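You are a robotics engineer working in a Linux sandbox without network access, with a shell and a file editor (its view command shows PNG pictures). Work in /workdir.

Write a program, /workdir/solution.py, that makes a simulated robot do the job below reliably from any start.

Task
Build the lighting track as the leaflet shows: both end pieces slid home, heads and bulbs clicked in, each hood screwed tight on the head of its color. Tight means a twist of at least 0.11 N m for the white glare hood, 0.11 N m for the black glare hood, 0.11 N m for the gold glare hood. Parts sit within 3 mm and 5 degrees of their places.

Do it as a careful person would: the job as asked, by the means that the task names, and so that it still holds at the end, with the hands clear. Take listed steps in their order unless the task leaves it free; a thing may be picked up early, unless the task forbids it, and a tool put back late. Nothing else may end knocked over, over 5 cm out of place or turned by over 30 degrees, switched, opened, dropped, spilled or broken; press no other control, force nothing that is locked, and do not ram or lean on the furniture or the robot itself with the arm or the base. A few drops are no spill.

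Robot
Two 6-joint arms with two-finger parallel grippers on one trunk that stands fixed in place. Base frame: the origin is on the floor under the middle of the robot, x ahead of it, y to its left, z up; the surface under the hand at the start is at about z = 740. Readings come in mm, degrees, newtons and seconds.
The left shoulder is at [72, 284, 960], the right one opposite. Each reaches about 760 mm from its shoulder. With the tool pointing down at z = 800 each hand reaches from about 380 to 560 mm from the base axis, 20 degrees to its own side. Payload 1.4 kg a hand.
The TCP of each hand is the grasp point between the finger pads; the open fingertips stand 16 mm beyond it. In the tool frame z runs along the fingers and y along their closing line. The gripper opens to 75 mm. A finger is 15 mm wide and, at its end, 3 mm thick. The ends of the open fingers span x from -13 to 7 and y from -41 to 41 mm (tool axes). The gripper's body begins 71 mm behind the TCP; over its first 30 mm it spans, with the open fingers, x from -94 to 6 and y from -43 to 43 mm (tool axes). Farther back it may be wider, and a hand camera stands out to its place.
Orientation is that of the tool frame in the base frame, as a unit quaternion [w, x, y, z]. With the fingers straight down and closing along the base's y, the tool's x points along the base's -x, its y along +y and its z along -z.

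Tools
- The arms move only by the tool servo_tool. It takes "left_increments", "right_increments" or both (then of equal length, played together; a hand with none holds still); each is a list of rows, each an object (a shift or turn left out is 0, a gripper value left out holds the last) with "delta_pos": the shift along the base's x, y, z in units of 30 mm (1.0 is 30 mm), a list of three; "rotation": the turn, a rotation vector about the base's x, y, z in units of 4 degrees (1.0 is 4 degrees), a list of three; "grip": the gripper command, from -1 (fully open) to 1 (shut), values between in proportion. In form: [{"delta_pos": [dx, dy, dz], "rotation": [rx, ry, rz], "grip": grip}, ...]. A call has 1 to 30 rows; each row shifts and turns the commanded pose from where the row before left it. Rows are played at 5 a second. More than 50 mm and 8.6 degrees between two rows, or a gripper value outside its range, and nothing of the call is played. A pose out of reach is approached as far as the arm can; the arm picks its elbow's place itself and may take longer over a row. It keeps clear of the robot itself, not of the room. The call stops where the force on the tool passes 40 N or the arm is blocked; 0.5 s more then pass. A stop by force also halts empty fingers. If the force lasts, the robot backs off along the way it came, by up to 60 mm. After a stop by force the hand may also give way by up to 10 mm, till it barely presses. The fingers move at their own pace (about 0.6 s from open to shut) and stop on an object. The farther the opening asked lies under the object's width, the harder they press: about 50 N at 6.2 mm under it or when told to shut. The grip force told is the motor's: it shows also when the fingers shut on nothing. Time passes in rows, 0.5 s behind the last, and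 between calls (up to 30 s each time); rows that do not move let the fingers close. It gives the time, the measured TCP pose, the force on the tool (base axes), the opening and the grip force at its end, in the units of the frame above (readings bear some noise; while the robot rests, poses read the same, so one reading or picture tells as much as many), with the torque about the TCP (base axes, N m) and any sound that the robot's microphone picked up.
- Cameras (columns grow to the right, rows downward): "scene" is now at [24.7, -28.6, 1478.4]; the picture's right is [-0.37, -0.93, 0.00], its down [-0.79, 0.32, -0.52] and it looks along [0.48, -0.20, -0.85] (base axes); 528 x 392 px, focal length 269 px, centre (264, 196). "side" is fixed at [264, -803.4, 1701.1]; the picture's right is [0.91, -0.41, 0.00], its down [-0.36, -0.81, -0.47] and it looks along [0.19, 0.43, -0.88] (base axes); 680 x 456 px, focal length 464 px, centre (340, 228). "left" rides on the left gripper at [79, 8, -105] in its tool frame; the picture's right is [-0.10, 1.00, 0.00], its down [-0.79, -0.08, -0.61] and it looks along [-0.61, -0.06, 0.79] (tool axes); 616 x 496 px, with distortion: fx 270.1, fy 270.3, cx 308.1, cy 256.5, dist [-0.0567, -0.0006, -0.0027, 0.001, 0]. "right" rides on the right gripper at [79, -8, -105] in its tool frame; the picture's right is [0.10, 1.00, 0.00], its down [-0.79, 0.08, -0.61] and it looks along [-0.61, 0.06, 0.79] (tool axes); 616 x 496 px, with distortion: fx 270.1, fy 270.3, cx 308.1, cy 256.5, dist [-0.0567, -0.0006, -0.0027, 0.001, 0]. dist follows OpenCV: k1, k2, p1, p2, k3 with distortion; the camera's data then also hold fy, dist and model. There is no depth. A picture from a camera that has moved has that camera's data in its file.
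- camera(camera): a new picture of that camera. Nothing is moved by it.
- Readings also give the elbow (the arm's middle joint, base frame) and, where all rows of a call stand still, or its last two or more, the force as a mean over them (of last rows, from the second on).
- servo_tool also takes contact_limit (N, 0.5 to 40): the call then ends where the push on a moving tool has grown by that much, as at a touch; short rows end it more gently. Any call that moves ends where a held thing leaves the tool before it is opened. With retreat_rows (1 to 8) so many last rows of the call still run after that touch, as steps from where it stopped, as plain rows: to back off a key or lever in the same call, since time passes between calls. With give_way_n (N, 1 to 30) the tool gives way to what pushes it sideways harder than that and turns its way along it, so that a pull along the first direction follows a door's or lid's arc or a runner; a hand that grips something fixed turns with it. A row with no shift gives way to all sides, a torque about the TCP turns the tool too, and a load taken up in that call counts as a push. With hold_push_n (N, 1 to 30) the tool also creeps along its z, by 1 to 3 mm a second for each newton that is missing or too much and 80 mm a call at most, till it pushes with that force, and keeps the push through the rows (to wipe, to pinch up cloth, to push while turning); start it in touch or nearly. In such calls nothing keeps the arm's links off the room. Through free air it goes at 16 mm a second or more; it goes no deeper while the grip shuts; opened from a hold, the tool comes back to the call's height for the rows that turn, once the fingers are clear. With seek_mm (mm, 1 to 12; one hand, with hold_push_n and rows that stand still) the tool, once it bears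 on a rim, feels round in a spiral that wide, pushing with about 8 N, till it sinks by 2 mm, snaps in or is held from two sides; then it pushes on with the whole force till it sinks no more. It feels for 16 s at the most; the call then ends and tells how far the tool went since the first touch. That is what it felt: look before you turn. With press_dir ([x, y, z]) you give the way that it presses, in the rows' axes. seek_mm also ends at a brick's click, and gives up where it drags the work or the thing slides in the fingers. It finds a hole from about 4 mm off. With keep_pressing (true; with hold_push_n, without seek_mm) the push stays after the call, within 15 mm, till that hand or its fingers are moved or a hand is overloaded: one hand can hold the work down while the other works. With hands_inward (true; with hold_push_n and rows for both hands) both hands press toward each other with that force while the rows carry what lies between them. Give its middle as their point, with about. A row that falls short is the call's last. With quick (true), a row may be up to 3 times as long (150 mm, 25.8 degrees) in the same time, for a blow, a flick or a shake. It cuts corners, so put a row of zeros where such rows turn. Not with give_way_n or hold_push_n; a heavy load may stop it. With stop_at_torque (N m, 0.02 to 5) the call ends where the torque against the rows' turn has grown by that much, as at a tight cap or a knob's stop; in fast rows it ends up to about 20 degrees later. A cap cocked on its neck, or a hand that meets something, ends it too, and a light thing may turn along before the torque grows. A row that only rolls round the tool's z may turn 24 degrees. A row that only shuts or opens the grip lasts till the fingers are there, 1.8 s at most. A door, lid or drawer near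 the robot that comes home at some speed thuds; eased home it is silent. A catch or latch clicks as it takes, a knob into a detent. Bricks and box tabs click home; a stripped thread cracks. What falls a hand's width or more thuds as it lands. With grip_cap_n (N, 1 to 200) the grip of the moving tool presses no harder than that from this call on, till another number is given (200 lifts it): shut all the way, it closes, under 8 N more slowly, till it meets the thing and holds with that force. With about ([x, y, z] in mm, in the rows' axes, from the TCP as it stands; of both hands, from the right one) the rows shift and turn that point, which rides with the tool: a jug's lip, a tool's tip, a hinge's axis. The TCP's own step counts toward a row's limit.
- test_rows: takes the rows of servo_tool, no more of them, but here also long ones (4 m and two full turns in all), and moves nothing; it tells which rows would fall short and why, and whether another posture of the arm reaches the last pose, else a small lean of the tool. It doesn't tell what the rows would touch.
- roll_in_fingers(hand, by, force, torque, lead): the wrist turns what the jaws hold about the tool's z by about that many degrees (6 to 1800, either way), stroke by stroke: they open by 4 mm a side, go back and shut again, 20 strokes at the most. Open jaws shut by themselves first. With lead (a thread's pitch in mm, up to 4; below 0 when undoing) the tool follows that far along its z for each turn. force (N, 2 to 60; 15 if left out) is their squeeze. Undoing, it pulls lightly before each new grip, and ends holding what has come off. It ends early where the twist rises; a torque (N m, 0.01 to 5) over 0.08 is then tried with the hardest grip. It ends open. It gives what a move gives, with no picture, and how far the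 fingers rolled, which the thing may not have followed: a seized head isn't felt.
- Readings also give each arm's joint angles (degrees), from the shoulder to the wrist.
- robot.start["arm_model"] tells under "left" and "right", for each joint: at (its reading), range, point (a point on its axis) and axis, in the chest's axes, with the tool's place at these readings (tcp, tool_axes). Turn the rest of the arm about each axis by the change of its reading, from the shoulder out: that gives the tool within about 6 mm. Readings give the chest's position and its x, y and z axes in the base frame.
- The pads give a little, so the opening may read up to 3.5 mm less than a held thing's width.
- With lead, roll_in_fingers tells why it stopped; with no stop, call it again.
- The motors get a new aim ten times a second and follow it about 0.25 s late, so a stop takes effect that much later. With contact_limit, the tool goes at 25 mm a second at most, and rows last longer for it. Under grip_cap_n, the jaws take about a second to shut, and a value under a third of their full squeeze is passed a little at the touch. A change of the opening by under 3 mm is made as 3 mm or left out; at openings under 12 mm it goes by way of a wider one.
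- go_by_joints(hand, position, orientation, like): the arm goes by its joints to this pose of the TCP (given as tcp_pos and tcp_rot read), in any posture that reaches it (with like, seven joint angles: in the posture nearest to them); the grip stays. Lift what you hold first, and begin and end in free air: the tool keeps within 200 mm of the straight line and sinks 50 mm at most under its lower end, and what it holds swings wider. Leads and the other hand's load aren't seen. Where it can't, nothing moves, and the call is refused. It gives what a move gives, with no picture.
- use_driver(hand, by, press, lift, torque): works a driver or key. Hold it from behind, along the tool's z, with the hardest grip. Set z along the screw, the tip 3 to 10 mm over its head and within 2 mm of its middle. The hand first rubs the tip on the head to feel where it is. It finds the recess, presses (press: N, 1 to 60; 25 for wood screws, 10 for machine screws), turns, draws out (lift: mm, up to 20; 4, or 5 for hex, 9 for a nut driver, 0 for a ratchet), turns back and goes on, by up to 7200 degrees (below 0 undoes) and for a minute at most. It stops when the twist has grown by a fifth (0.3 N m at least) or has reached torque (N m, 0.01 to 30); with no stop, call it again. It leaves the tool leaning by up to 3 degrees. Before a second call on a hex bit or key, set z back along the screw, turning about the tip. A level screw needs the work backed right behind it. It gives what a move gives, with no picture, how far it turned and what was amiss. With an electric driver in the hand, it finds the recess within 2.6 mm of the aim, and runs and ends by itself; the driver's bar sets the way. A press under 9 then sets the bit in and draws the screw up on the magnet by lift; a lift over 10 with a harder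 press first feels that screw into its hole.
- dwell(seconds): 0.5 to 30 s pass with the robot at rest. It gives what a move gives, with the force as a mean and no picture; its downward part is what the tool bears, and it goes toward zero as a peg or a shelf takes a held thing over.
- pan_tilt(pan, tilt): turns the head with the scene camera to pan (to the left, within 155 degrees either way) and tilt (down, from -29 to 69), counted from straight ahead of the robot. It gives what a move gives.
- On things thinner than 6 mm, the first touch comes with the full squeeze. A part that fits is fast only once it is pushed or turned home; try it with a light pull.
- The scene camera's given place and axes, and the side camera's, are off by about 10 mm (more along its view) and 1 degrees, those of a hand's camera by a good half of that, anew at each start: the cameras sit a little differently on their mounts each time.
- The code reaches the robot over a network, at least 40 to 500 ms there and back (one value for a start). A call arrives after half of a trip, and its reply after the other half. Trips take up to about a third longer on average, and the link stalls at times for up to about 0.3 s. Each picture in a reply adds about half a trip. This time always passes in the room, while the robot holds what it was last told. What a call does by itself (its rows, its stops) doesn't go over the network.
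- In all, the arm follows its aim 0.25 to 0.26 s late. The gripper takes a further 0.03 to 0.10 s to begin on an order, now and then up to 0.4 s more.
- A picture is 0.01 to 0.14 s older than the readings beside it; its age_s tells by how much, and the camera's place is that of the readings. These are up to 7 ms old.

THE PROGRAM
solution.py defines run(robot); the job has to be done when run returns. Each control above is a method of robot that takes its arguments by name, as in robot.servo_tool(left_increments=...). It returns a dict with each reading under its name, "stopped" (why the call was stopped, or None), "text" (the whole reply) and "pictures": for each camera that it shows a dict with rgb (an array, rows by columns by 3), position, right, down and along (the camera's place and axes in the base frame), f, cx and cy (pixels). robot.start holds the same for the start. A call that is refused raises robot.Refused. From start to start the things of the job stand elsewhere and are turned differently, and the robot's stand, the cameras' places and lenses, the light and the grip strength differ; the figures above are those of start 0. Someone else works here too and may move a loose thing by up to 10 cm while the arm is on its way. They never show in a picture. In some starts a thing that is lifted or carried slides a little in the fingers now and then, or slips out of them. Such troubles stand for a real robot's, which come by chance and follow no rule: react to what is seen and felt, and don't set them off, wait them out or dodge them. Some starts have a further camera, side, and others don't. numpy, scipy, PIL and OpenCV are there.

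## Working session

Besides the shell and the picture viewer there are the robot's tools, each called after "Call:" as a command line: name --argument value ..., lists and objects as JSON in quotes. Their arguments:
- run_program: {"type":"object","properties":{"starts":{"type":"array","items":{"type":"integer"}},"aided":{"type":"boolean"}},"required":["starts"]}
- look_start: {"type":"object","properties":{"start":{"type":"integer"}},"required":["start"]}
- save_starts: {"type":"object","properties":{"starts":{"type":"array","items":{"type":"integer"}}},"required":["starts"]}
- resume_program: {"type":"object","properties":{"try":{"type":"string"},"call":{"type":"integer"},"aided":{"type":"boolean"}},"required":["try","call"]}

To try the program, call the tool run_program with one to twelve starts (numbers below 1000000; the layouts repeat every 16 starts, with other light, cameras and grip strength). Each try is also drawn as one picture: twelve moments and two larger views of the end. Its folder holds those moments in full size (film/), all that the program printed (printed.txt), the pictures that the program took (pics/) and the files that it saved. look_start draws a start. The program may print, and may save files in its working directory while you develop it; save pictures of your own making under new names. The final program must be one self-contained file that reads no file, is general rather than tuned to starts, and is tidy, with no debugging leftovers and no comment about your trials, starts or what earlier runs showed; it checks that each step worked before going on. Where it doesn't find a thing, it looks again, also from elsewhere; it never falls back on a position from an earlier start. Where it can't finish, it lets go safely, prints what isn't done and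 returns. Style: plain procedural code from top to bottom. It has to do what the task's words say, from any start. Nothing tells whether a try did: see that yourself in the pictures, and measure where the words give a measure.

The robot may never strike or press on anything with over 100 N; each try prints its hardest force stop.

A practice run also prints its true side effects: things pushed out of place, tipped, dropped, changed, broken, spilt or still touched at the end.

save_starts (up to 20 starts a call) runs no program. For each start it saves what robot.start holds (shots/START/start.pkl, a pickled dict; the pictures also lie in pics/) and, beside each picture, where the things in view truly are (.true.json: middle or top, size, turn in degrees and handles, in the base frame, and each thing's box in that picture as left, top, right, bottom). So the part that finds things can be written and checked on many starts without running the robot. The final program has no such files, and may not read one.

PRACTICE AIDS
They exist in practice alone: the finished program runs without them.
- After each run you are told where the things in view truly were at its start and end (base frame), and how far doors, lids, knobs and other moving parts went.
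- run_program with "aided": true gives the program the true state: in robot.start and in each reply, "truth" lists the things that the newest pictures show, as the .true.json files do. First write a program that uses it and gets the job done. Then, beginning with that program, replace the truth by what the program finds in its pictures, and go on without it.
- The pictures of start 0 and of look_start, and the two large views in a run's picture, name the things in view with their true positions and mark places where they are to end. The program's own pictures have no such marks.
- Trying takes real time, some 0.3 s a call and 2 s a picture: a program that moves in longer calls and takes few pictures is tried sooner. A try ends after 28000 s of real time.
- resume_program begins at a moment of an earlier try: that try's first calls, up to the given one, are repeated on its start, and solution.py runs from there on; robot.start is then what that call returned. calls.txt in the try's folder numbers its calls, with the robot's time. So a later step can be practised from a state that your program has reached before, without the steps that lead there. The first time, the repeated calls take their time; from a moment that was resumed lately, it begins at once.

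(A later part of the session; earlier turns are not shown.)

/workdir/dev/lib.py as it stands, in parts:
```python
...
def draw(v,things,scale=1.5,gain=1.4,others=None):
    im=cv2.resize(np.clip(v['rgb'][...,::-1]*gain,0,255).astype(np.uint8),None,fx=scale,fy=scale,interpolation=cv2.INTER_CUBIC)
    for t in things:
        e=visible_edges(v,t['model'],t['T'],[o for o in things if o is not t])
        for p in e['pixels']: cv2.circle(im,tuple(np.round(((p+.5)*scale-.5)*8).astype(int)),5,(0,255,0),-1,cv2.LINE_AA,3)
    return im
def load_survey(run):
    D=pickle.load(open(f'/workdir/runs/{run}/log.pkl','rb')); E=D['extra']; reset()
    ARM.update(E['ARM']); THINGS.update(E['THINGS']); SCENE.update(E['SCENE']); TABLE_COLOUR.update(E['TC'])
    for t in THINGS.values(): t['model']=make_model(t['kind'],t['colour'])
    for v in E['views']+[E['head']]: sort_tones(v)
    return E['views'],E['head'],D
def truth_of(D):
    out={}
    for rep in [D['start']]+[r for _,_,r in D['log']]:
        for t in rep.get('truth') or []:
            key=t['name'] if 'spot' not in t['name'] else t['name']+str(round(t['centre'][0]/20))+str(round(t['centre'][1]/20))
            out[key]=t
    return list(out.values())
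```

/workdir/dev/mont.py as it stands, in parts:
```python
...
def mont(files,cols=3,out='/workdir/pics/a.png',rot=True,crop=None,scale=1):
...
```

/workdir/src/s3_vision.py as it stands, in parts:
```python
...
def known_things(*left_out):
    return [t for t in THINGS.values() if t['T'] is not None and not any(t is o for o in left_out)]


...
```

```bash
cd /workdir && cat src/s3_vision.py src/s4_calibration.py
```

```text
# ---------------------------------------------------------------- pictures
# A thing is a dict with its name, kind, colour, model and pose T (None while it is not found).

THINGS = {}
TABLE_COLOUR = {}   # for each camera
TONES = ('white', 'black', 'gold', 'wood', 'table')


def known_things(*left_out):
    return [t for t in THINGS.values() if t['T'] is not None and not any(t is o for o in left_out)]


def project(view, points):
    """Pixels and depths of points."""
    X = (np.asarray(points, float) - place(view['T'])) @ view['T'][:3, :3]
    return view['centre'] + view['f'] * X[..., :2] / np.maximum(X[..., 2:], 1), X[..., 2]


def ray(view, pixels):
    xy = (np.asarray(pixels, float) - view['centre']) / view['f']
    return unit(np.concatenate([xy, np.ones(xy.shape[:-1] + (1,))], -1) @ view['T'][:3, :3].T)


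def on_level(view, pixels, z):
    r = ray(view, pixels)
    return place(view['T']) + r * ((z - view['T'][2, 3]) / np.minimum(r[..., 2], -0.01))[..., None]


def sample(image, pixels):
    h, w = image.shape[:2]
    u = np.clip(np.round(pixels), 0, [w - 1, h - 1]).astype(int)
    return image[u[..., 1], u[..., 0]]


def in_sight(view, points):
    pixels, depth = project(view, points)
    return (depth > 20) & sample(view['clear'], pixels)


def ramp(x, low, high):
    return np.clip(2 * (x - low) / (high - low) - 1, -1, 1)


def sort_tones(view):
    """How well each pixel suits each tone, from -100 to 100; colours count against the table's."""
    image = cv2.GaussianBlur(view['rgb'].astype(np.float32), (0, 0), 0.9) + 3
    colour = np.log(np.dstack([image[..., 0] / image[..., 1], image[..., 1] / image[..., 2], image.mean(2)]))
    if view['camera'] not in TABLE_COLOUR:
        spots = np.stack(grid(np.arange(220, 680, 8), np.arange(-600, 600, 8), TABLE), -1)
        seen = sample(colour, project(view, spots[in_sight(view, spots)])[0])
        TABLE_COLOUR[view['camera']] = np.median(seen[seen[:, 0] >= np.percentile(seen[:, 0], 35)], 0).astype(np.float32)
    red, yellow, light = np.moveaxis(colour - TABLE_COLOUR[view['camera']], -1, 0)
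    plain = ramp(yellow, 0.2, 0.13)
    grey = np.minimum(ramp(red, -0.08, -0.16), plain)
    tones = [np.minimum(grey, ramp(light, -0.8, -0.3)),
             np.maximum(np.minimum(grey, ramp(light, 0, -0.4)), np.minimum(ramp(light, -0.9, -1.4), ramp(yellow, 0.5, 0.3))),
             ramp(yellow, 0.42, 0.62),
             np.minimum(ramp(yellow, 0.09, 0.16), ramp(yellow, 0.65, 0.5)),
             np.minimum(np.minimum(-grey, plain), ramp(light, -1.4, -0.9))]
    view['tones'] = {name: (100 * t).astype(np.int8) for name, t in zip(TONES, tones)}


def make_view(picture, camera):
    """A picture without lens distortion, with the camera's pose as the robot gives it."""
    rgb, f = np.ascontiguousarray(picture['rgb']), picture['f']
    centre = np.array([picture['cx'], picture['cy']]) - 0.5
    inside = np.ones(rgb.shape[:2], np.uint8)
    if picture.get('dist') is not None:
        lens = np.array([[f, 0, centre[0]], [0, picture['fy'], centre[1]], [0, 0, 1]])
        centre = centre + [30, 25]
        straight = np.array([[f, 0, centre[0]], [0, f, centre[1]], [0, 0, 1]])
        maps = cv2.initUndistortRectifyMap(lens, np.array(picture['dist'], float), None, straight,
                                           (rgb.shape[1] + 60, rgb.shape[0] + 50), cv2.CV_32FC1)
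        rgb = cv2.remap(rgb, *maps, cv2.INTER_CUBIC, borderMode=cv2.BORDER_REPLICATE)
        inside = cv2.remap(inside, *maps, cv2.INTER_NEAREST)
    inside = cv2.erode(inside, np.ones((7, 7), np.uint8), borderValue=0) > 0
    axes = Rotation.from_matrix(np.c_[picture['right'], picture['down'], picture['along']]).as_matrix()
    return dict(camera=camera, rgb=rgb, f=f, centre=centre, inside=inside, clear=inside, T=pose(axes, picture['position']))


def polygon(view, corners):
    """The picture of a convex body, cut off close to the camera; None if it lies behind."""
    depth = project(view, corners)[1] - 12
    if depth.max() <= 0:
        return None
    if depth.min() <= 0:
        i, j = grid(np.nonzero(depth > 0)[0], np.nonzero(depth <= 0)[0])
        cuts = corners[i] + (corners[j] - corners[i]) * (depth[i] / (depth[i] - depth[j]))[:, None]
        corners = np.vstack([corners[depth > 0], cuts])
    return project(view, corners)[0]


def paint(canvas, view, shape, T, inks, origin=0.0, scale=1.0):
    """Paints a model's solids from back to front, each tone with its ink."""
    eye = apply(inverse(T), place(view['T']))
    solids = sorted(shape['solids'], key=lambda s: -abs(s['hull'][:, 2].mean() - eye[2]))
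    patches = [(s['hull'], s['tone']) for s in solids]
    patches += [(m['edges'][:, :3], m['tone']) for m in shape['marks'] if m['facing'] * (eye[2] - m['edges'][0, 2]) > 0]
    for corners, tone in patches:
        pixels = polygon(view, apply(T, corners))
        if pixels is not None:
            points = np.round(((pixels - origin + 0.5) * scale - 0.5) * 16).astype(np.int32)
            cv2.fillConvexPoly(canvas, cv2.convexHull(points), inks[tone], cv2.LINE_8, 4)


def mask_gripper(view):
    covered = np.zeros(view['inside'].shape, np.uint8)
    paint(covered, view, gripper_model(view['width']), view['tool'], {'black': 1})
    view['clear'] = view['inside'] & (cv2.dilate(covered, np.ones((7, 7), np.uint8)) == 0)


def evidence(view, others):
    """For each tone, how far each pixel speaks for a thing of that tone that is not one of the others."""
    explained = np.zeros(view['clear'].shape, bool)
    for tone in TONES[:4]:
        inks = {t: int(t in (tone, 'any') or (t, tone) in (('white', 'black'), ('wood', 'gold'))) for t in (*TONES, 'any')}
        covered = np.zeros(explained.shape, np.uint8)
        for other in others:
            if any(inks[s['tone']] for s in other['model']['solids']):
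                paint(covered, view, other['model'], other['T'], inks)
        explained |= (cv2.dilate(covered, np.ones((5, 5), np.uint8)) > 0) & (view['tones'][tone] > -30)
    return {tone: np.where(explained, np.float32(-0.15), view['tones'][tone] * np.float32(0.01)) * view['clear']
            for tone in TONES[:4]}


def match(view, maps, shape, poses, reach, level=False, detail=45):
    """Slides the model's picture at each pose by up to reach pixels; gives the poses found, best first, and scores.

    With level, the poses move along the table; otherwise they swing about the camera.
    """
    tones = sorted({s['tone'] for s in [*shape['solids'], *shape['marks']]} - {'any'})
    inks = {t: tuple(float(t == name) for name in tones) for t in (*tones, 'any')}
    size = np.array(view['clear'].shape[::-1])
    pixels = project(view, apply(poses, shape['hull']))[0].reshape(-1, 2)
    low, high = np.clip(pixels.min(0) - 1, -reach, size), np.clip(pixels.max(0) + 1, 0, size + reach)
    step = max(1, int(round((high - low).max() / detail)))
    slide, low = int(np.ceil(reach / step)), np.floor(low).astype(int)
    cells = np.maximum(np.ceil((high - low) / step).astype(int), 2)
    move = np.float32([[1, 0, slide * step - low[0]], [0, 1, slide * step - low[1]]])
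    field = np.dstack([cv2.resize(cv2.warpAffine(maps[t], move, tuple((cells + 2 * slide) * step), flags=cv2.INTER_NEAREST),
                                  tuple(cells + 2 * slide), interpolation=cv2.INTER_AREA) for t in tones])
    found, scores = [], []
    for T in poses:
        canvas = np.zeros((2 * cells[1], 2 * cells[0], len(tones)), np.float32)
        paint(canvas, view, shape, T, inks, low, 2 / step)
        table = cv2.matchTemplate(field, cv2.resize(canvas, tuple(cells), interpolation=cv2.INTER_AREA), cv2.TM_CCORR)
        _, score, _, where = cv2.minMaxLoc(table)
        middle = (low + high) / 2
        target = middle + (np.array(where) - slide) * step
        if level:
            found.append(offset(on_level(view, target, T[2, 3]) - on_level(view, middle, T[2, 3])) @ T)
        else:
            eye = offset(place(view['T']))
            swing = np.degrees(np.cross(ray(view, middle), ray(view, target)))
            found.append(nudged(eye, np.r_[0, 0, 0, swing]) @ inverse(eye) @ T)
        scores.append(score * step ** 2)
    order = np.argsort(scores)[::-1]
    return np.array(found)[order], np.array(scores)[order]


def edge_points(view, points, directions):
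    """Pixels and picture normals of edge points; those seen end-on are left out."""
    pixels, depth = project(view, points)
    along = project(view, points + 0.5 * directions)[0] - pixels
    keep = length(along) * depth / view['f'] > 0.12
    return dict(X=points[keep], pixels=pixels[keep], depth=depth[keep], normal=unit(along[keep])[:, ::-1] * [1, -1])


def visible_edges(view, shape, T, others):
    eye = apply(inverse(T), place(view['T']))
    points, directions = outline(shape, eye)
    X = apply(T, points)
    keep = np.nonzero(in_sight(view, X))[0]
    if len(keep):
        keep = keep[~hidden(shape, eye, points[keep])]
    for other in others:
        back = inverse(other['T'])
        sight = place(other['T']) - place(view['T'])
        aside = length(np.cross(sight, unit(place(T) - place(view['T']))))
        if len(keep) and aside < other['model']['radius'] + shape['radius']:
            keep = keep[~hidden(other['model'], apply(back, place(view['T'])), apply(back, X[keep]), 0.3)]
    return edge_points(view, X[keep], directions[keep] @ T[:3, :3].T)


def search_edges(view, edges, reach):
    """For each edge point, the way in pixels to the likeliest edge across it, and that edge's weight."""
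    if 'smooth' not in view:
        view['smooth'] = cv2.GaussianBlur(view['rgb'].astype(np.float32), (0, 0), 0.7)
    steps = np.arange(-np.ceil(reach) - 2, np.ceil(reach) + 2.1, 0.5)
    normal = edges['normal']
    profile = 0
    for aside in (-1.3, 0, 1.3):
        line = (edges['pixels'] + aside * normal[:, ::-1] * [-1, 1])[:, None] + steps[:, None] * normal[:, None]
        profile = profile + cv2.remap(view['smooth'], line.astype(np.float32), None, cv2.INTER_LINEAR,
                                      borderMode=cv2.BORDER_REPLICATE) / 3
    slope = length(profile[:, 2:] - profile[:, :-2])
    steps, middle = steps[2:-2], slope[:, 1:-1]
    strength = middle * np.clip(np.sqrt(90 / (profile[:, 2:-2].mean(2) + 10)), 0.8, 1.6)
    peak = (middle >= slope[:, :-2]) & (middle > slope[:, 2:]) & (strength > 3.5)
    score = peak * np.minimum(strength, 25) ** 0.7 * np.exp(-0.5 * (steps / (0.6 * reach)) ** 2)
    i, j = np.arange(len(score)), score.argmax(1)
    a, b, c = slope[i, j], slope[i, j + 1], slope[i, j + 2]
    weight = (score[i, j] > 0) * np.clip(strength[i, j] / 14, 0, 1) ** 2
    return np.where(weight > 0, steps[j] + 0.25 * (a - c) / np.minimum(a - 2 * b + c, -1e-6), 0), weight


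def edge_equations(view, edges, reach, origin):
    """Normal equations for a nudge about origin that lays the edges on the picture's, and how many lie on it now."""
    if not len(edges['X']):
        return np.zeros((6, 6)), np.zeros(6), np.zeros(2)
    miss, weight = search_edges(view, edges, reach)
    hits = np.array([(np.sqrt(weight) * (abs(miss) < 0.9)).sum(), len(miss)])
    weight = weight / (1 + (miss / (0.25 * reach + 0.1)) ** 2) ** 2 * np.minimum(1, view['f'] / edges['depth'])
    xy, normal = (edges['pixels'] - view['centre']) / view['f'], edges['normal']
    pull = (np.c_[normal, -(normal * xy).sum(1)] * (view['f'] / edges['depth'])[:, None]) @ view['T'][:3, :3].T
    J = np.c_[pull, np.radians(np.cross(edges['X'] - origin, pull))]
    return J.T @ (J * weight[:, None]), J.T @ (weight * miss), hits


def fit_edges(view, shape, T, prior, stiffness, others, reaches=(6, 4, 3, 2, 2)):
    """Lays the model's edges on the picture, held towards the prior pose with the given 6x6 stiffness."""
    for reach in reaches:
        H, b, hits = edge_equations(view, visible_edges(view, shape, T, others), reach, place(T))
        T = nudged(T, np.linalg.solve(H + stiffness, b - stiffness @ between(prior, T)))
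    return dict(T=T, info=H, support=hits[0] / max(hits[1], 1), count=hits[1])


def spring(*spreads):
    """Stiffness for given spreads: three in mm, then three in degrees."""
    return np.diag(1 / np.square(spreads, dtype=float))


def agreement(view, maps, shape, T):
    """The summed evidence under the model's picture, and the number of pixels that tell."""
    inks = {t: i + 1 for i, t in enumerate(TONES[:4])}
    canvas = np.zeros(view['clear'].shape, np.uint8)
    paint(canvas, view, shape, T, {**inks, 'any': 0})
    values = np.concatenate([maps[t][canvas == inks[t]] for t in inks])
    return np.array([values.sum(), (abs(values) > 0.2).sum(), len(values)])


# ---------------------------------------------------------------- calibration

ERROR_SPREAD = np.r_[20, 20, 10, 1.5, 1.5, 2, [3.0] * 6, 0.4 * SAG + 1e-3, [5.0] * 3, [0.35] * 3]
ARM = {h: dict(errors=np.zeros(24), covariance=np.diag(ERROR_SPREAD ** 2), sightings=[], fingers=None) for h in HANDS}
FINGER_EDGES = ([(6.5, 2.93, 13), (6.45, 7.45, -12), (6.6, 10.09, -19), (6.75, 23.6, -52)],
                [(-6.5, 0.1, 13), (-19.3, 0.1, -2), (-47.6, 2.06, -33)])


def true_camera(hand, q, errors):
    return true_tool(hand, q, errors) @ camera_mount(hand, errors)


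def pose_view(view):
    """Gives a hand's view the pose that the arm's calibration tells."""
    hand = view['camera']
    view['tool'] = true_tool(hand, view['q'], ARM[hand]['errors'])
    view['T'] = view['tool'] @ camera_mount(hand, ARM[hand]['errors'])
    mask_gripper(view)


def fit_fingers(view):
    """Finds where the camera sits on the hand from the outline of the open fingers."""
    hand = view['camera']
    lines = [(line_edge(a, b, UP, UP, step=2), s, s * (1 - 2 * k)) for k, edge in enumerate(FINGER_EDGES)
             for a, b in zip(edge, edge[1:]) for s in (1, -1)]
    points = np.vstack([(e[:, :3] + [0, view['width'] / 2, 0]) * [1, s, 1] for e, s, _ in lines])
    directions = np.vstack([e[:, 3:6] * [1, s, 1] * outward for e, s, outward in lines])
    nominal = camera_mount(hand, np.zeros(24))
    local = {**view, 'T': nominal}
    red = cv2.GaussianBlur(np.log(view['rgb'][..., 0] + np.float32(10)), (0, 0), 1.4)
    rise = np.dstack([cv2.Sobel(red, -1, 1, 0), cv2.Sobel(red, -1, 0, 1)]) / 8
    edges = edge_points(local, points[::2], directions[::2])
    moves = np.stack(grid(*[np.arange(-14, 14.1, 1.0)] * 3), -1)
    contrast = (sample(rise, project(local, edges['X'] - moves[:, None])[0]) * edges['normal']).sum(-1)
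    local['T'] = offset(moves[np.clip(contrast, 0, 0.08).mean(1).argmax()]) @ nominal
    stiffness = spring(*ERROR_SPREAD[18:])
    for reach in (4, 3, 2, 2, 1.5):
        H, b, hits = edge_equations(local, edge_points(local, points, directions), reach, place(local['T']))
        local['T'] = nudged(local['T'], np.linalg.solve(H + stiffness, -b - stiffness @ between(nominal, local['T'])))
    best = ARM[hand]['fingers']
    if hits[0] / hits[1] > (best['support'] if best else 0.5):
        ARM[hand]['fingers'] = dict(support=hits[0] / hits[1], step=between(nominal, local['T']),
                                    weight=whitener(H, [0.25] * 3 + [0.05] * 3))


def whitener(info, floor):
    """Weights for a pose measured with the given information, and never better than the floor."""
    covariance = np.linalg.inv(info + 1e-6 * np.eye(6)) + np.diag(np.square(floor))
    return np.linalg.inv(np.linalg.cholesky(covariance))


def solve_arm(hand):
    arm, track = ARM[hand], THINGS['track']['T']

    def misfit(errors):
        terms = [errors / ERROR_SPREAD]
        if arm['fingers']:
            terms.append(arm['fingers']['weight'] @ (errors[18:] - arm['fingers']['step']))
        if arm['sightings']:
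            q, camera, seen, weight = (np.array(column) for column in zip(*arm['sightings']))
            expected = camera @ inverse(true_camera(hand, q, errors)) @ track
            terms.append((weight @ between(seen, expected)[..., None]).ravel())
        return np.concatenate(terms)

    result = least_squares(misfit, arm['errors'], x_scale=ERROR_SPREAD, loss='soft_l1', f_scale=3)
    arm['errors'], arm['covariance'] = result.x, np.linalg.inv(result.jac.T @ result.jac)


def camera_spread(hand, q):
    """Covariance of the camera's pose at the joint angles q, as the calibration stands."""
    arm = ARM[hand]
    moved = true_camera(hand, q[..., None, :], arm['errors'] + np.diag(ERROR_SPREAD) * 0.01)
    J = between(true_camera(hand, q, arm['errors'])[..., None, :, :], moved) / (0.01 * ERROR_SPREAD[:, None])
    return np.swapaxes(J, -1, -2) @ arm['covariance'] @ J + np.diag([0.5] * 3 + [0.02] * 3)


def sight_track(view):
    """Finds the track in a hand's view and adds that to the arm's calibration."""
    hand, track = view['camera'], THINGS['track']
    spread = camera_spread(hand, view['q'])
    cameras = nudged(view['T'], RANDOM.multivariate_normal(np.zeros(6), 1.5 * spread, 60))
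    poses = view['T'] @ inverse(cameras) @ track['T']
    middles = project(view, place(poses))[0]
    reach = min(3 * middles.std(0).max() + 4, 70)
    maps = evidence(view, [])
    for shrink in (0.5, 0.25, 0.12):
        best = match(view, maps, track['model'], poses, reach, detail=110)[0][:4]
        cameras = nudged(view['T'], RANDOM.multivariate_normal(np.zeros(6), shrink ** 2 * spread, (12, 4)))
        poses, reach = np.concatenate([best, (view['T'] @ inverse(cameras) @ best).reshape(-1, 4, 4)]), reach * 0.5 + 2
    fits = [fit_edges(view, track['model'], T, T, spring(15, 15, 15, 3, 3, 3), [], (8, 6, 4, 3, 2, 2)) for T in best]
    fit = max(fits, key=lambda f: f['support'])
    if fit['support'] > 0.5 and fit['count'] > 120:
        ARM[hand]['sightings'].append((view['q'], view['T'], fit['T'], whitener(0.3 * fit['info'], [0.7] * 3 + [0.1] * 3)))
        solve_arm(hand)
        pose_view(view)
        return True
    return False


def find_track(view):
    """Finds the track on its board in the head camera's picture."""
    track = THINGS['track']
    x, y = np.meshgrid(np.arange(150, 900, 5.0), np.arange(-900, 900, 5.0))
    pixels = project(view, np.dstack([x, y, 0 * x + TABLE + 20]))[0].astype(np.float32)
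    maps = evidence(view, [])
    above = np.dstack([cv2.remap(m, pixels, None, cv2.INTER_LINEAR)
                       for m in (maps['wood'], np.maximum(maps['white'], maps['black']), view['tones']['table'] * np.float32(0.01))])
    candidates = []
    for yaw in range(-45, 46, 3):
        u, v = np.meshgrid(np.arange(-300, 301, 5.0), np.arange(-300, 301, 5.0))
        local = abs(apply(rz(-yaw), np.dstack([u, v, 0 * u])))
        rail, board, margin = ((local[..., 0] < a) & (local[..., 1] < b) for a, b in ((18, TRACK_HALF), (37.5, 280), (52, 295)))
        kernel = np.dstack([board & ~rail, 2 * rail, margin & ~board]).astype(np.float32)
        score = sum(cv2.filter2D(above[..., k], -1, kernel[..., k], borderType=cv2.BORDER_CONSTANT) for k in range(3))
        i = np.unravel_index(score.argmax(), score.shape)
        candidates.append((score[i] / kernel.sum(), x[i], y[i], yaw))
    score, x, y, yaw = max(candidates)
    if score < 0.25:
        return False
    T = shift(x, y, TABLE) @ rz(yaw)
    track['T'] = fit_edges(view, track['model'], T, T, spring(8, 8, 0.01, 0.01, 0.01, 2), [], (2, 2, 1.5))['T']
    return True
```

```bash
cd /workdir && cat src/s5_motion.py src/s6_survey.py
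```

```text
# ---------------------------------------------------------------- clearance

OPEN = 75.0
FAR = 40.0   # clearances are not told apart beyond this
CHEST = model([box(-250, 175, -430, 430, TABLE, 868, 'black', step=200)])
HAND_POINTS = {}


def hand_points(hand, width):
    """Points on the fingers and balls round the rest of the hand: rows of x, y, z, radius in the tool frame."""
    key = (hand, round(width))
    if key not in HAND_POINTS:
        rows = []
        for z in (16, 8, 0, -10, -20, -32, -45, -58):
            back = np.interp(z, (-58, 13, 16), (-72, -6.5, -5))
            thick = np.interp(z, (-58, -13, 16), (27, 7.7, 2.6))
            for x in np.linspace(back, 6.6, int((6.6 - back) / 11) + 2):
                rows += [(x, s * (width / 2 + y), z, 0) for s in (1, -1) for y in (0, thick)]
        half = max(36, width / 2 + 18)
        rows += [(x, y, -76, 11) for x in np.linspace(-85, -2, 6) for y in np.linspace(-half, half, 7)]
        rows += [(-44, 0, z, 34) for z in (-105, -135, -165, -195)]
        rows += [(x, 4 * SIDE[hand], -122, 12) for x in (0, 20, 40, 60)] + [(86, 8 * SIDE[hand], -114, 28)]
        HAND_POINTS[key] = np.array(rows, np.float32)
    return HAND_POINTS[key]


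def skin(shape):
    """Points all over a model, as rows of x, y, z, 0."""
    if 'skin' not in shape:
        rows = [shape['edges'][::3, :3]]
        a = np.arange(16) * np.pi / 8
        for r0, z0, r1, z1, _, _ in shape['cones']:
            rows += [np.c_[r * np.cos(a), r * np.sin(a), z + 0 * a] for r, z in np.linspace((r0, z0), (r1, z1), 4)[1:-1]]
        shape['skin'] = np.pad(np.vstack(rows), ((0, 0), (0, 1))).astype(np.float32)
    return shape['skin']


def room(poses, balls, obstacles, floor=TABLE):
    """For each pose, the least clearance of the balls that ride on it from the floor and from the obstacles."""
    points, radii = balls[:, :3], balls[:, 3]
    least = np.minimum((poses[:, 2, :3] @ points.T - radii).min(1) + poses[:, 2, 3] - floor, FAR)
    extent = (length(points) + radii).max()
    for obstacle in obstacles:
        hull, local = obstacle['model']['hull'], inverse(obstacle['T']) @ poses
        middle, half = (hull.max(0) + hull.min(0)) / 2, (hull.max(0) - hull.min(0)) / 2
        near = np.nonzero((least > -15) & (length(np.maximum(abs(place(local) - middle) - half, 0)) < extent + FAR))[0]
        for first in range(0, len(near), 500):
            rows = near[first:first + 500]
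            X = apply(local[rows], points)
            i, j = np.nonzero((abs(X - middle) - half).max(-1) - radii < least[rows, None])
            if len(i):
                np.minimum.at(least, rows[i], gap(obstacle['model'], X[i, j]) - radii[j])
    return least


def obstacles_for(hand, *left_out):
    return known_things(*left_out) + [dict(model=CHEST, T=arm_base(hand, ARM[hand]['errors']))]


def arm_room(hand, q, floor):
    """Clearance of the hand, its load and the wrist at each row of joint angles."""
    arm = ARM[hand]
    balls, load = hand_points(hand, width_of(hand)), arm['load']
    if load:
        carried = skin(load['model']).copy()
        carried[:, :3] = apply(arm['hold'], carried[:, :3])
        balls = np.vstack([balls, carried])
    obstacles = obstacles_for(hand, load)
    wrist = arm_base(hand, arm['errors']) @ arm_frames(hand, q)[3]
    return np.minimum(room(true_tool(hand, q, arm['errors']), balls, obstacles, floor),
                      room(wrist, np.array([[0, 0, 0, 45.0], [0, 0, -60, 40]]), obstacles, floor))


# ---------------------------------------------------------------- moving

ROBOT = {}
FRICTION = np.array([0.06, 0.3, 0.25, 0.35, 0.45, 0.48])   # how far each joint trails its aim
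CRUISE = TABLE + 62   # journeys pass above every loose part


class Setback(Exception):
    """A step did not work out and has to be planned anew."""


def command(name, **arguments):
    try:
        reply = getattr(ROBOT['robot'], name)(**arguments)
    except ROBOT['robot'].Refused as refusal:
        raise Setback(f'{name} was refused: {refusal}') from None
    if 'left_tcp_pos' in reply:
        ROBOT['reading'] = reply
    return reply


def joints_of(hand):
    """The joint angles, worked out from the tool's reading, which is the finer one."""
    reading = ROBOT['reading']
    w, x, y, z = reading[hand + '_tcp_rot']
    told = np.delete(np.array(reading[hand + '_joint angles'], float), 2)
    q = nominal_joints(hand, pose(Rotation.from_quat([x, y, z, w]).as_matrix(), reading[hand + '_tcp_pos']))
    return q if abs(q - told).max() < 0.5 else told


def width_of(hand):
    return float(ROBOT['reading'][hand + '_width'])


def tool_of(hand):
    return true_tool(hand, joints_of(hand), ARM[hand]['errors'])


def joints_for(hand, T):
    return true_joints(hand, T, ARM[hand]['errors'])


def rows_for(poses):
    steps = between(poses[:-1], poses[1:])
    return [{'delta_pos': (s[:3] / 30).tolist(), 'rotation': (s[3:] / 4).tolist()} for s in steps]


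def note_lag(hand, aim):
    """Keeps how far the joints' aims lie ahead of the joints; friction bounds that."""
    ARM[hand]['lag'] = np.clip(aim - joints_of(hand), -2 * FRICTION, 2 * FRICTION)


def play(hand, path, rest=1, **options):
    """Plays rows of joint angles, aiming ahead by the joints' friction. Gives the last reply."""
    q = joints_of(hand)
    lag = ARM[hand]['lag']
    aims = [q + lag]
    for step, target in zip(np.diff(np.vstack([q, path]), axis=0), path):
        lag = np.where(abs(step) > 0.03, np.clip(lag + 6 * step, -FRICTION, FRICTION), lag)
        aims.append(target + lag)
    aims = np.array(aims + aims[-1:] * rest)
    rows = rows_for(nominal_tool(hand, aims))
    for first in range(0, len(rows), 30):
        reply = command('servo_tool', **{hand + '_increments': rows[first:first + 30]}, **options)
        if reply['stopped']:
            break
    note_lag(hand, aims[-1] if not reply['stopped'] else joints_of(hand))
    return reply


def paced(hand, waypoints, pace):
    """Rows along a line through joint waypoints, eased in and out, at up to pace mm a row."""
    dense = np.vstack([waypoints[:1]] + [np.linspace(a, b, 13)[1:] for a, b in zip(waypoints, waypoints[1:])])
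    poses = nominal_tool(hand, dense)
    steps = between(poses[:-1], poses[1:])
    effort = np.r_[0, np.cumsum(np.maximum(length(steps[:, :3]), 5.6 * length(steps[:, 3:])) + 1e-9)]
    count = int(np.ceil(effort[-1] / pace)) + (2 if effort[-1] > pace else 0)
    speeds = np.minimum(np.minimum(np.arange(count) + 1, np.arange(count, 0, -1) * 0.6), 2)
    speeds = speeds if speeds.max() / speeds.sum() * effort[-1] <= pace * 1.1 else np.ones(count)
    marks = np.cumsum(speeds) / speeds.sum() * effort[-1]
    return np.stack([np.interp(marks, effort, column) for column in dense.T], -1)


def line_to(hand, T):
    """Joint waypoints of the straight way from where the tool is to T."""
    start = tool_of(hand)
    step = between(start, T)
    count = int(max(length(step[:3]) / 15, length(step[3:]) / 4)) + 2
    waypoints = joints_for(hand, nudged(start, np.linspace(0, 1, count)[:, None] * step))
    if joint_margin(waypoints[1:]).min() < 0.7:
        raise Setback('a pose is out of reach')
    return waypoints


def move_straight(hand, T, pace=20.0, **options):
    return play(hand, paced(hand, line_to(hand, T), pace), **options)


def settle(hand, T, tolerance=0.8):
    """Trims the tool onto T."""
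    for _ in range(3):
        miss = between(tool_of(hand), T)
        if length(miss[:3]) < tolerance and length(miss[3:]) < 0.5 * tolerance:
            return
        move_straight(hand, T, 8)


def route(hand, goal):
    """Joint waypoints to the goal that keep the hand and its load clear, or None."""
    start = joints_of(hand)
    ends = arm_room(hand, np.array([start, goal]), CRUISE)

    def spare(waypoints):
        dense = np.vstack([np.linspace(a, b, int(abs(b - a).max() / 2.5) + 2) for a, b in zip(waypoints, waypoints[1:])])
        tips = place(nominal_tool(hand, dense))
        wanted = np.minimum(np.minimum(ends[0] - 3 + 0.12 * length(tips - tips[0]), ends[1] - 3 + 0.12 * length(tips - tips[-1])), 22)
        return (arm_room(hand, dense, CRUISE) - wanted).min()

    def raised(q, height):
        T = true_tool(hand, q, ARM[hand]['errors'])
        inward = unit((shoulder(hand) - place(T)) * [1, 1, 0])
        options = joints_for(hand, offset(np.array([0, 0, height]) + np.arange(0, 1.6, 0.3)[:, None] * height * inward) @ T)
        return options[np.argmax(np.minimum(joint_margin(options), 3))]

    tries = [[start, goal]]
    for height in (30, 60, 100, 150):
        tries += [[start, raised((start + goal) / 2, height), goal], [start, raised(start, height), raised(goal, height), goal]]
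    for height in (40, 90) * 20:
        via = raised(np.clip((start + goal) / 2 + RANDOM.normal(0, 18, 6), JOINT_LOW + 8, JOINT_HIGH - 8), 100)
        tries.append([start, raised(start, height), via, raised(goal, height), goal])
    for waypoints in map(np.array, tries):
        if joint_margin(waypoints[1:]).min() > 1 and spare(waypoints) >= 0:
            return waypoints
    return None


def travel(hand, goal):
    """Takes the hand to the joint angles by a clear way, with the other hand parked."""
    other = HANDS[hand == 'left']
    if not ARM[other]['parked'] and not ARM[hand].get('parking'):
        park(other)
    ARM[hand]['parked'] = False
    for _ in range(3):
        waypoints = route(hand, goal)
        if waypoints is None:
            raise Setback('no clear way')
        reply = play(hand, paced(hand, waypoints, 30 if ARM[hand]['load'] else 40), rest=2)
        if ARM[hand]['load'] and reply['stopped']:
            raise Setback(f'stopped on the way: {reply["stopped"]}')
        if abs(joints_of(hand) - goal).max() < 2.5:
            return
    raise Setback('the arm does not get there')


def park(hand):
    """Swings the arm out to its own side, clear of the other arm and of the head camera's sight."""
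    ARM[hand]['parking'] = True
    try:
        travel(hand, nominal_joints(hand, shift(150, 580 * SIDE[hand], 1010) @ rz(72 * SIDE[hand]) @ DOWN))
    finally:
        ARM[hand]['parking'] = False
    ARM[hand]['parked'] = True


def set_grip(hand, width, **options):
    grip = float(np.clip(1 - 2 * width / OPEN, -1, 1))
    return command('servo_tool', **{hand + '_increments': [{'grip': grip}]}, **options)


def look(hand):
    view = make_view(command('camera', camera=hand)['pictures'][hand], hand)
    view.update(q=joints_of(hand), width=width_of(hand))
    pose_view(view)
    sort_tones(view)
    return view


def look_from_head(pan=0):
    command('pan_tilt', pan=pan, tilt=55)
    view = make_view(command('camera', camera='scene')['pictures']['scene'], 'scene')
    covered = np.zeros(view['inside'].shape, np.uint8)
    paint(covered, view, CHEST, np.eye(4), {'black': 1})
    view['clear'] = view['inside'] & (covered == 0)
    sort_tones(view)
    return view


# ---------------------------------------------------------------- survey

SCENE = {}


def add_things():
    names = [('track', 'track', 'white'), ('leaflet', 'leaflet', 'white'), ('head block', 'head block', 'wood'),
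             ('bulb block', 'bulb block', 'wood'), ('power feed', 'feed', 'white'), ('end cap', 'cap', 'white')]
    for i, colour in enumerate(COLOURS):
        names += [(f'{colour} head', 'head', colour), (f'bulb {i + 1}', 'bulb', 'white'), (f'{colour} hood', 'hood', colour)]
    for name, kind, colour in names:
        THINGS[name] = dict(name=name, kind=kind, colour=colour, model=make_model(kind, colour), T=None, fitted=False)


def find_table(view):
    """The outline of the table top, from the head camera's picture."""
    x, y = np.meshgrid(np.arange(150, 1200, 10.0), np.arange(-1200, 1200, 10.0))
    spots = np.dstack([x, y, 0 * x + TABLE])
    top = (sample(view['tones']['table'], project(view, spots)[0]) > 0) & in_sight(view, spots)
    _, labels, stats, _ = cv2.connectedComponentsWithStats(cv2.erode(top.astype(np.uint8), np.ones((3, 3), np.uint8)))
    top = labels == 1 + stats[1:, cv2.CC_STAT_AREA].argmax()
    SCENE['table'] = ConvexHull(np.c_[x[top], y[top]]).equations


def table_margin(points):
    """How far inside the table's outline points lie."""
    return -(points[..., :2] @ SCENE['table'][:, :2].T + SCENE['table'][:, 2]).max(-1) + 10


def over_table(view, z, margin):
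    """The pixels that look at the level z at least the margin inside the table's outline."""
    h, w = view['clear'].shape
    pixels = np.dstack(np.meshgrid(np.arange(1.5, w, 4), np.arange(1.5, h, 4)))
    inside = table_margin(on_level(view, pixels, z)) > margin
    return cv2.resize(inside.astype(np.uint8), (w, h), interpolation=cv2.INTER_NEAREST) > 0


def find_leaflet(view):
    leaflet, track = THINGS['leaflet'], THINGS['track']
    maps = evidence(view, [track])
    maps['white'] *= over_table(view, TABLE, 15)
    standing = rz(-90) @ rx(64)
    poses = offset(place(track['T']) + [360, 0, 133]) @ rz(np.arange(-50, 51, 5.0)) @ standing
    for reach in (60, 10, 5):
        poses, scores = match(view, maps, leaflet['model'], poses, reach, level=True, detail=60)
        poses = offset(place(poses[0])) @ rz(np.arange(-8, 8.1, 2)) @ offset(-place(poses[0])) @ poses[0]
    total, telling, _ = agreement(view, maps, leaflet['model'], poses[4])
    if total > 0.3 * telling > 0:
        leaflet['T'] = fit_edges(view, leaflet['model'], poses[4], poses[4], spring(10, 10, 0.1, 0.1, 0.1, 3), [], (3, 2, 2))['T']


def viewpoints(hand):
    """Many joint poses at which the hand hangs well above the table, with the camera's poses."""
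    count, s = 6000, SIDE[hand]
    swing = RANDOM.uniform(-75, 70, count)
    lean = RANDOM.uniform(0, 360, count)
    tools = (offset(shoulder(hand) * [1, 1, 0]) @ rz(s * swing) @ shift(RANDOM.uniform(230, 560, count), 0, RANDOM.uniform(880, 1010, count))
             @ rz(lean) @ ry(RANDOM.uniform(0, 45, count)) @ rz(RANDOM.uniform(-110, 110, count) - lean) @ DOWN)
    q = joints_for(hand, tools)
    q = q[(joint_margin(q) > 9) & (q[:, 2] > 42) & (place(tools)[:, 0] > 240)]
    q = q[arm_room(hand, q, CRUISE + 20) >= FAR]
    return q, true_camera(hand, q, ARM[hand]['errors'])


def sight_quality(hand, cameras, points):
    """How well each camera pose shows each point, from 0 to 1."""
    blank = dict(SCENE['lens', hand], T=camera_mount(hand, ARM[hand]['errors']), tool=np.eye(4), width=OPEN)
    mask_gripper(blank)
    blank.update(T=np.eye(4), clear=cv2.erode(blank['clear'].astype(np.uint8), np.ones((41, 41), np.uint8)) > 0)
    local = apply(inverse(cameras), points)
    distance = length(local)
    steep = (place(cameras)[:, None, 2] - points[:, 2]) / distance
    return in_sight(blank, local) * np.clip((700 - distance) / 350, 0, 1) * np.clip((steep - 0.3) / 0.4, 0, 1)


def journey_cost(hand, q):
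    return abs(q - joints_of(hand)).max(-1) / 100 + 0.6 * ARM[hand]['parked']


def calibrate(hand):
    """Looks at the track from the poses that tell most about the arm's errors. Gives the views."""
    track = THINGS['track']
    q, cameras = viewpoints(hand)
    line = apply(track['T'], np.stack(grid(0, np.arange(-270, 271, 30), 20), -1))
    sight = sight_quality(hand, cameras, line).mean(1)
    good = np.argsort(sight)[::-1][:max(40, min(500, (sight > 0.55 * sight.max()).sum()))]
    q, sight, views = q[good], sight[good], []
    for _ in range(12):
        known = len(ARM[hand]['sightings'])
        if known >= 7:
            break
        news = np.linalg.slogdet(camera_spread(hand, q))[1] if known else 0
        pick = np.argmax(0.5 * news + (4 if known else 12) * sight - 0.7 * journey_cost(hand, q))
        goal, q, sight = q[pick], np.delete(q, pick, 0), np.delete(sight, pick)
        try:
            travel(hand, goal)
        except Setback:
            continue
        view = look(hand)
        if known < 3:
            fit_fingers(view)
            solve_arm(hand)
            pose_view(view)
        sight_track(view)
        views.append(view)
    if len(ARM[hand]['sightings']) < 3:
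        raise Setback(f'the {hand} camera does not find the track')
    for view in views:
        pose_view(view)
    return views


def table_cells():
    cells = np.stack(grid(np.arange(190, 850, 30.0), np.arange(-1000, 1000, 30.0), TABLE + 20), -1)
    reach = np.minimum(*(length((cells - shoulder(hand))[:, :2]) for hand in HANDS))
    return cells[(table_margin(cells) > -30) & (reach < 780)]


def coverage(view, cells):
    return sight_quality(view['camera'], view['T'][None], cells)[0]


def look_further(cells, weights, seen):
    """Takes the view that best shows the weighted cells that are not yet well seen; None if none adds much."""
    options = []
    for hand in HANDS:
        if not ARM[hand]['load']:
            q, cameras = viewpoints(hand)
            gain = np.maximum(sight_quality(hand, cameras[:800], cells) - seen, 0) @ weights
            worth = gain / (2 + journey_cost(hand, q[:800]))
            options.append((worth.max(), gain[worth.argmax()], hand, q[worth.argmax()]))
    _, gain, hand, goal = max(options, key=lambda option: option[0])
    if gain < 2:
        return None
    travel(hand, goal)
    return look(hand)


def begin(robot):
    ROBOT.update(robot=robot, reading=robot.start)
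    add_things()
    for hand in HANDS:
        ARM[hand].update(lag=np.zeros(6), load=None, hold=None, parked=False)
        lens = make_view(command('camera', camera=hand)['pictures'][hand], hand)
        SCENE['lens', hand] = {key: lens[key] for key in ('f', 'centre', 'inside')}
    for hand in sorted(HANDS, key=lambda h: -SIDE[h] * place(tool_of(h))[1]):
        park(hand)
    for pan in (0, 25, -25):
        view = look_from_head(pan)
        if find_track(view):
            find_table(view)
            find_leaflet(view)
            return view
    raise Setback('the track is not to be seen')
```

```bash
cd /workdir && for f in lib.py devlog.py e2.py mock.py mont.py t6.py t7.py t8.py; do echo "#### $f"; cat dev/$f; done; ls runs/007_start8 runs/007_start8/pics | head -50
```

```text
#### lib.py
import pickle,sys,time,glob,json
sys.path.insert(0,'/workdir/dev')
for _f in sorted(glob.glob('/workdir/src/s[0-9]*.py')): exec(compile(open(_f).read(),_f,'exec'))
from mont import mont
np.set_printoptions(precision=2,suppress=True,linewidth=170)
def reset():
    THINGS.clear(); TABLE_COLOUR.clear()
    for h in HANDS: ARM[h].update(errors=np.zeros(24),covariance=np.diag(ERROR_SPREAD**2),sightings=[],fingers=None)
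def old_views(run):
    log=pickle.load(open(f'/workdir/runs/{run}/log.pkl','rb')); V=[]; last=None
    for name,kw,rep in log:
        if 'left_tcp_pos' in rep: last=rep
        if name=='camera':
            h=kw['camera']; v=make_view(rep['pictures'][h],h); v['truth']=rep.get('truth'); v['rep']=last
            if h in HANDS: v.update(q=np.delete(last[h+'_joint angles'],2),width=last[h+'_width'])
            V.append(v)
    return V,log
def draw(v,things,scale=1.5,gain=1.4,others=None):
    im=cv2.resize(np.clip(v['rgb'][...,::-1]*gain,0,255).astype(np.uint8),None,fx=scale,fy=scale,interpolation=cv2.INTER_CUBIC)
    for t in things:
        e=visible_edges(v,t['model'],t['T'],[o for o in things if o is not t])
        for p in e['pixels']: cv2.circle(im,tuple(np.round(((p+.5)*scale-.5)*8).astype(int)),5,(0,255,0),-1,cv2.LINE_AA,3)
    return im
def load_survey(run):
    D=pickle.load(open(f'/workdir/runs/{run}/log.pkl','rb')); E=D['extra']; reset()
    ARM.update(E['ARM']); THINGS.update(E['THINGS']); SCENE.update(E['SCENE']); TABLE_COLOUR.update(E['TC'])
    for t in THINGS.values(): t['model']=make_model(t['kind'],t['colour'])
    for v in E['views']+[E['head']]: sort_tones(v)
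    return E['views'],E['head'],D
def truth_of(D):
    out={}
    for rep in [D['start']]+[r for _,_,r in D['log']]:
        for t in rep.get('truth') or []:
            key=t['name'] if 'spot' not in t['name'] else t['name']+str(round(t['centre'][0]/20))+str(round(t['centre'][1]/20))
            out[key]=t
    return list(out.values())
#### devlog.py


# ---- development logging
import pickle, time
LOG = []
_command = command
def command(name, **arguments):
    reply = _command(name, **arguments)
    LOG.append((name, arguments, reply))
    return reply
def save_log(extra=None):
    pickle.dump(dict(start=ROBOT['robot'].start, log=LOG, extra=extra), open('log.pkl', 'wb'))
def slim(view):
    return {k: v for k, v in view.items() if k not in ('smooth', 'tones')}
np.set_printoptions(precision=1, suppress=True, linewidth=170)
#### e2.py
_travel = travel
def travel(hand, goal):
    n = len(LOG); _travel(hand, goal)
    TR.append(np.r_[joints_of(hand) - goal, len(LOG) - n])
TR = []
def run(robot):
    views = []; head = None
    try:
        head = begin(robot)
        for hand in HANDS:
            views += calibrate(hand)
        cells = table_cells(); seen = np.max([coverage(v, cells) for v in views], 0)
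        for _ in range(8):
            v = look_further(cells, np.ones(len(cells)), seen)
            if v is None: break
            views.append(v); seen = np.maximum(seen, coverage(v, cells))
        print('views', len(views), 'sightings', [len(ARM[h]['sightings']) for h in HANDS], 'seen', np.percentile(seen, [2, 10, 50]), 't', ROBOT['reading']['time'])
        print('joint err rms', np.sqrt((np.array(TR) ** 2).mean(0)).round(2).tolist())
    finally:
        save_log(dict(views=[slim(v) for v in views], head=head and slim(head), ARM=ARM, THINGS=THINGS, SCENE=SCENE, TC=TABLE_COLOUR))
#### mock.py
# kinematic mock robot: pictures are replayed stills
import pickle,numpy as np
class Mock:
    class Refused(Exception): pass
    def __init__(s,N,start,head):
        s.N=N; s.start=start; s.head=head; s.t=0; s.calls=0
        s.T={h:N['nominal_tool'](h,np.delete(start[h+'_joint angles'],2)) for h in ('left','right')}; s.w={'left':75.,'right':75.}
    def reply(s):
        r={'time':s.t,'stopped':None,'text':''}
        for h,T in s.T.items():
            x,y,z,w=s.N['Rotation'].from_matrix(T[:3,:3]).as_quat(); r[h+'_tcp_rot']=[w,x,y,z]; r[h+'_tcp_pos']=T[:3,3].tolist(); r[h+'_joint angles']=np.insert(s.N['nominal_joints'](h,T),2,0).tolist(); r[h+'_width']=s.w[h]
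        return r
    def servo_tool(s,**kw):
        s.calls+=1
        for h in s.T:
            for r in kw.get(h+'_increments',[]):
                d=np.r_[np.array(r.get('delta_pos',[0,0,0]))*30,np.array(r.get('rotation',[0,0,0]))*4]
                assert np.linalg.norm(d[:3])<=50 and np.linalg.norm(d[3:])<=8.6,d
                s.T[h]=s.N['nudged'](s.T[h],d); s.t+=.2
        s.t+=.5; return s.reply()
    def pan_tilt(s,**kw): return s.reply()
    def camera(s,camera): return {'pictures':{camera:s.head if camera=='scene' else s.start['pictures'][camera]}}
#### mont.py
import cv2,numpy as np,sys
def mont(files,cols=3,out='/workdir/pics/a.png',rot=True,crop=None,scale=1):
    a=[]
    for f in files:
        im=cv2.imread(f) if isinstance(f,str) else f.copy()
        if crop: im=im[crop[1]:crop[3],crop[0]:crop[2]]
        if rot: im=cv2.rotate(im,cv2.ROTATE_180)
        if scale!=1: im=cv2.resize(im,None,fx=scale,fy=scale,interpolation=cv2.INTER_CUBIC if scale>1 else cv2.INTER_AREA)
        im=np.ascontiguousarray(im)
        if isinstance(f,str): cv2.putText(im,f.split('/')[-1][:-4],(4,14),0,.5,(0,255,255),1)
        a.append(im)
    H=max(i.shape[0] for i in a); W=max(i.shape[1] for i in a)
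    a=[cv2.copyMakeBorder(i,0,H-i.shape[0],0,W-i.shape[1],0) for i in a]
    while len(a)%cols: a.append(a[0]*0)
    cv2.imwrite(out,np.vstack([np.hstack(a[i:i+cols]) for i in range(0,len(a),cols)]))
#### t6.py
exec(open('/workdir/dev/lib.py').read())
from mock import Mock
log=pickle.load(open('/workdir/runs/005_start3/log.pkl','rb')); head=[r for n,k,r in log if n=='camera'][0]['pictures']['scene']
R=Mock(globals(),log[0][2],head); t=time.time(); v=begin(R); print(time.time()-t,R.t,THINGS['leaflet']['T'],len(SCENE['table']))
def sight_track(view): ARM[view['camera']]['sightings'].append((view['q'],view['T'],THINGS['track']['T'],np.diag([1,1,1,6,6,6.]))); solve_arm(view['camera'])
def fit_fingers(view): pass
V=[]
for h in HANDS:
    t=time.time(); W=calibrate(h); V+=W; print(time.time()-t,R.t)
    for w in W: print(w['q'],place(w['T']))
cells=table_cells(); seen=np.max([coverage(w,cells) for w in V],0)
for _ in range(8):
    t=time.time(); w=look_further(cells,np.ones(len(cells)),seen)
    if w is None: break
    seen=np.maximum(seen,coverage(w,cells)); print(w['camera'],place(w['T']),np.percentile(seen,[2,10,50]),time.time()-t,R.t)
mont([draw(v,known_things(),2,1)],1,rot=False)
#### t7.py
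exec(open('/workdir/dev/lib.py').read())
from mock import Mock
ims=[]
for run in ['005_start3','005_start6','005_start19']:
    reset()
    log=pickle.load(open(f'/workdir/runs/{run}/log.pkl','rb')); head=[r for n,k,r in log if n=='camera'][0]['pictures']['scene']
    R=Mock(globals(),log[0][2],head); v=begin(R); print(TABLE_COLOUR)
    ims.append(draw(v,known_things(),1.2,1))
    t=v['tones']; ims.append(cv2.resize(np.clip(np.dstack([t['white'],t['wood'],t['table']]).astype(float)+100,0,255).astype(np.uint8),None,fx=1.2,fy=1.2))
    ims.append(cv2.resize(np.clip(np.dstack([t['black'],t['gold'],t['gold']]).astype(float)+100,0,255).astype(np.uint8),None,fx=1.2,fy=1.2))
mont(ims,3,rot=False)
#### t8.py
exec(open('/workdir/dev/lib.py').read())
V,H,D=load_survey('007_start8')
print(ARM['left']['errors'].reshape(4,6),ARM['left']['fingers']['support'])
used=[s[0] for s in ARM['left']['sightings']]
print([any(abs(v['q']-u).max()<1e-6 for u in used) for v in V[:12]])
mont([draw(v,known_things(),.9) for v in V[:6]],3,rot=False)
runs/007_start8:
calls.txt
film
film.png
log.pkl
pics
printed.txt
solution.py

runs/007_start8/pics:
000_left.json
000_left.png
000_right.json
000_right.png
000_scene.json
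000_scene.png
000_side.json
000_side.png
001_left.json
001_left.png
002_right.json
002_right.png
007_scene.json
007_scene.png
010_left.json
010_left.png
012_left.json
012_left.png
015_left.json
015_left.png
017_left.json
017_left.png
020_left.json
020_left.png
022_left.json
022_left.png
025_left.json
025_left.png
027_left.json
027_left.png
030_left.json
030_left.png
034_left.json
034_left.png
037_left.json
037_left.png
039_left.json
039_left.png
045_right.json
045_right.png
```

View /workdir/start0/pics/000_scene.png

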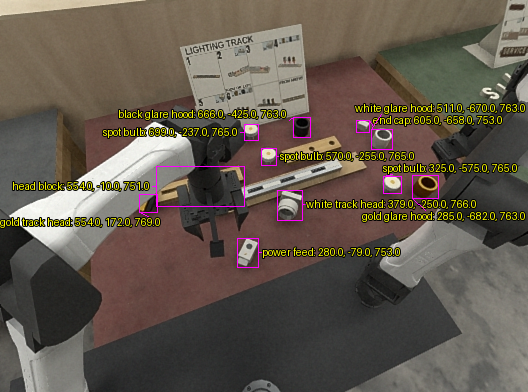

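```bash
cd /workdir && cat > dev/t9.py <<'EOF'
exec(open('/workdir/dev/lib.py').read())
V,H,D=load_survey('007_start8')
for t in truth_of(D): print({k:v for k,v in t.items() if k not in ('box','boxes')})
mont([draw(v,known_things(),.75) for v in V[12:24]],4,rot=False)
EOF
python dev/t9.py | cut -c1-260
```

```text
{'name': 'power feed', 'centre': [387.0, 462.0, 753.0], 'size': [72.0, 36.0, 26.0], 'yaw': 83.0, 'tilt': 0, 'foot_top_z': [740.0, 766.0]}
{'name': 'end cap', 'centre': [745.0, -94.0, 753.0], 'size': [38.0, 36.0, 26.0], 'yaw': -12.0, 'tilt': 0, 'foot_top_z': [740.0, 766.0]}
{'name': 'white track head', 'centre': [469.0, 198.0, 766.0], 'size': [62.0, 58.0, 89.0], 'yaw': 40.0, 'tilt': 74, 'foot_top_z': [725.0, 806.0]}
{'name': 'black track head', 'centre': [465.0, 335.0, 766.0], 'size': [62.0, 58.0, 89.0], 'yaw': -24.0, 'tilt': 74, 'foot_top_z': [725.0, 806.0]}
{'name': 'gold track head', 'centre': [546.0, 287.0, 777.0], 'size': [62.0, 58.0, 89.0], 'yaw': 89.0, 'tilt': 72, 'foot_top_z': [736.0, 818.0]}
{'name': 'spot bulb', 'centre': [513.0, -185.0, 765.0], 'size': [50.0, 50.0, 51.0], 'yaw': 167.0, 'tilt': 0, 'foot_top_z': [740.0, 791.0]}
{'name': 'spot bulb', 'centre': [507.0, 63.0, 765.0], 'size': [50.0, 50.0, 51.0], 'yaw': -32.0, 'tilt': 0, 'foot_top_z': [740.0, 791.0]}
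{'name': 'spot bulb', 'centre': [776.0, -358.0, 765.0], 'size': [50.0, 50.0, 51.0], 'yaw': -143.0, 'tilt': 0, 'foot_top_z': [740.0, 791.0]}
{'name': 'white glare hood', 'centre': [457.0, -340.0, 763.0], 'size': [58.0, 58.0, 46.0], 'yaw': 117.0, 'tilt': 0, 'foot_top_z': [740.0, 786.0]}
{'name': 'black glare hood', 'centre': [700.0, 57.0, 763.0], 'size': [58.0, 58.0, 46.0], 'yaw': 5.0, 'tilt': 0, 'foot_top_z': [740.0, 786.0]}
{'name': 'gold glare hood', 'centre': [515.0, -478.0, 763.0], 'size': [58.0, 58.0, 46.0], 'yaw': -146.0, 'tilt': 0, 'foot_top_z': [740.0, 786.0]}
{'name': 'head block', 'centre': [661.0, 290.0, 751.0], 'size': [280.0, 60.0, 22.0], 'yaw': -90.0, 'tilt': 0, 'foot_top_z': [740.0, 762.0]}
{'name': 'bulb block', 'centre': [658.0, -115.0, 751.0], 'size': [210.0, 55.0, 22.0], 'yaw': -90.0, 'tilt': 0, 'foot_top_z': [740.0, 762.0]}
{'name': 'leaflet', 'centre': [920.0, -22.0, 873.0], 'size': [420.0, 193.0, 265.0], 'yaw': -100.0, 'tilt': 0, 'foot_top_z': [740.0, 1005.0]}
```

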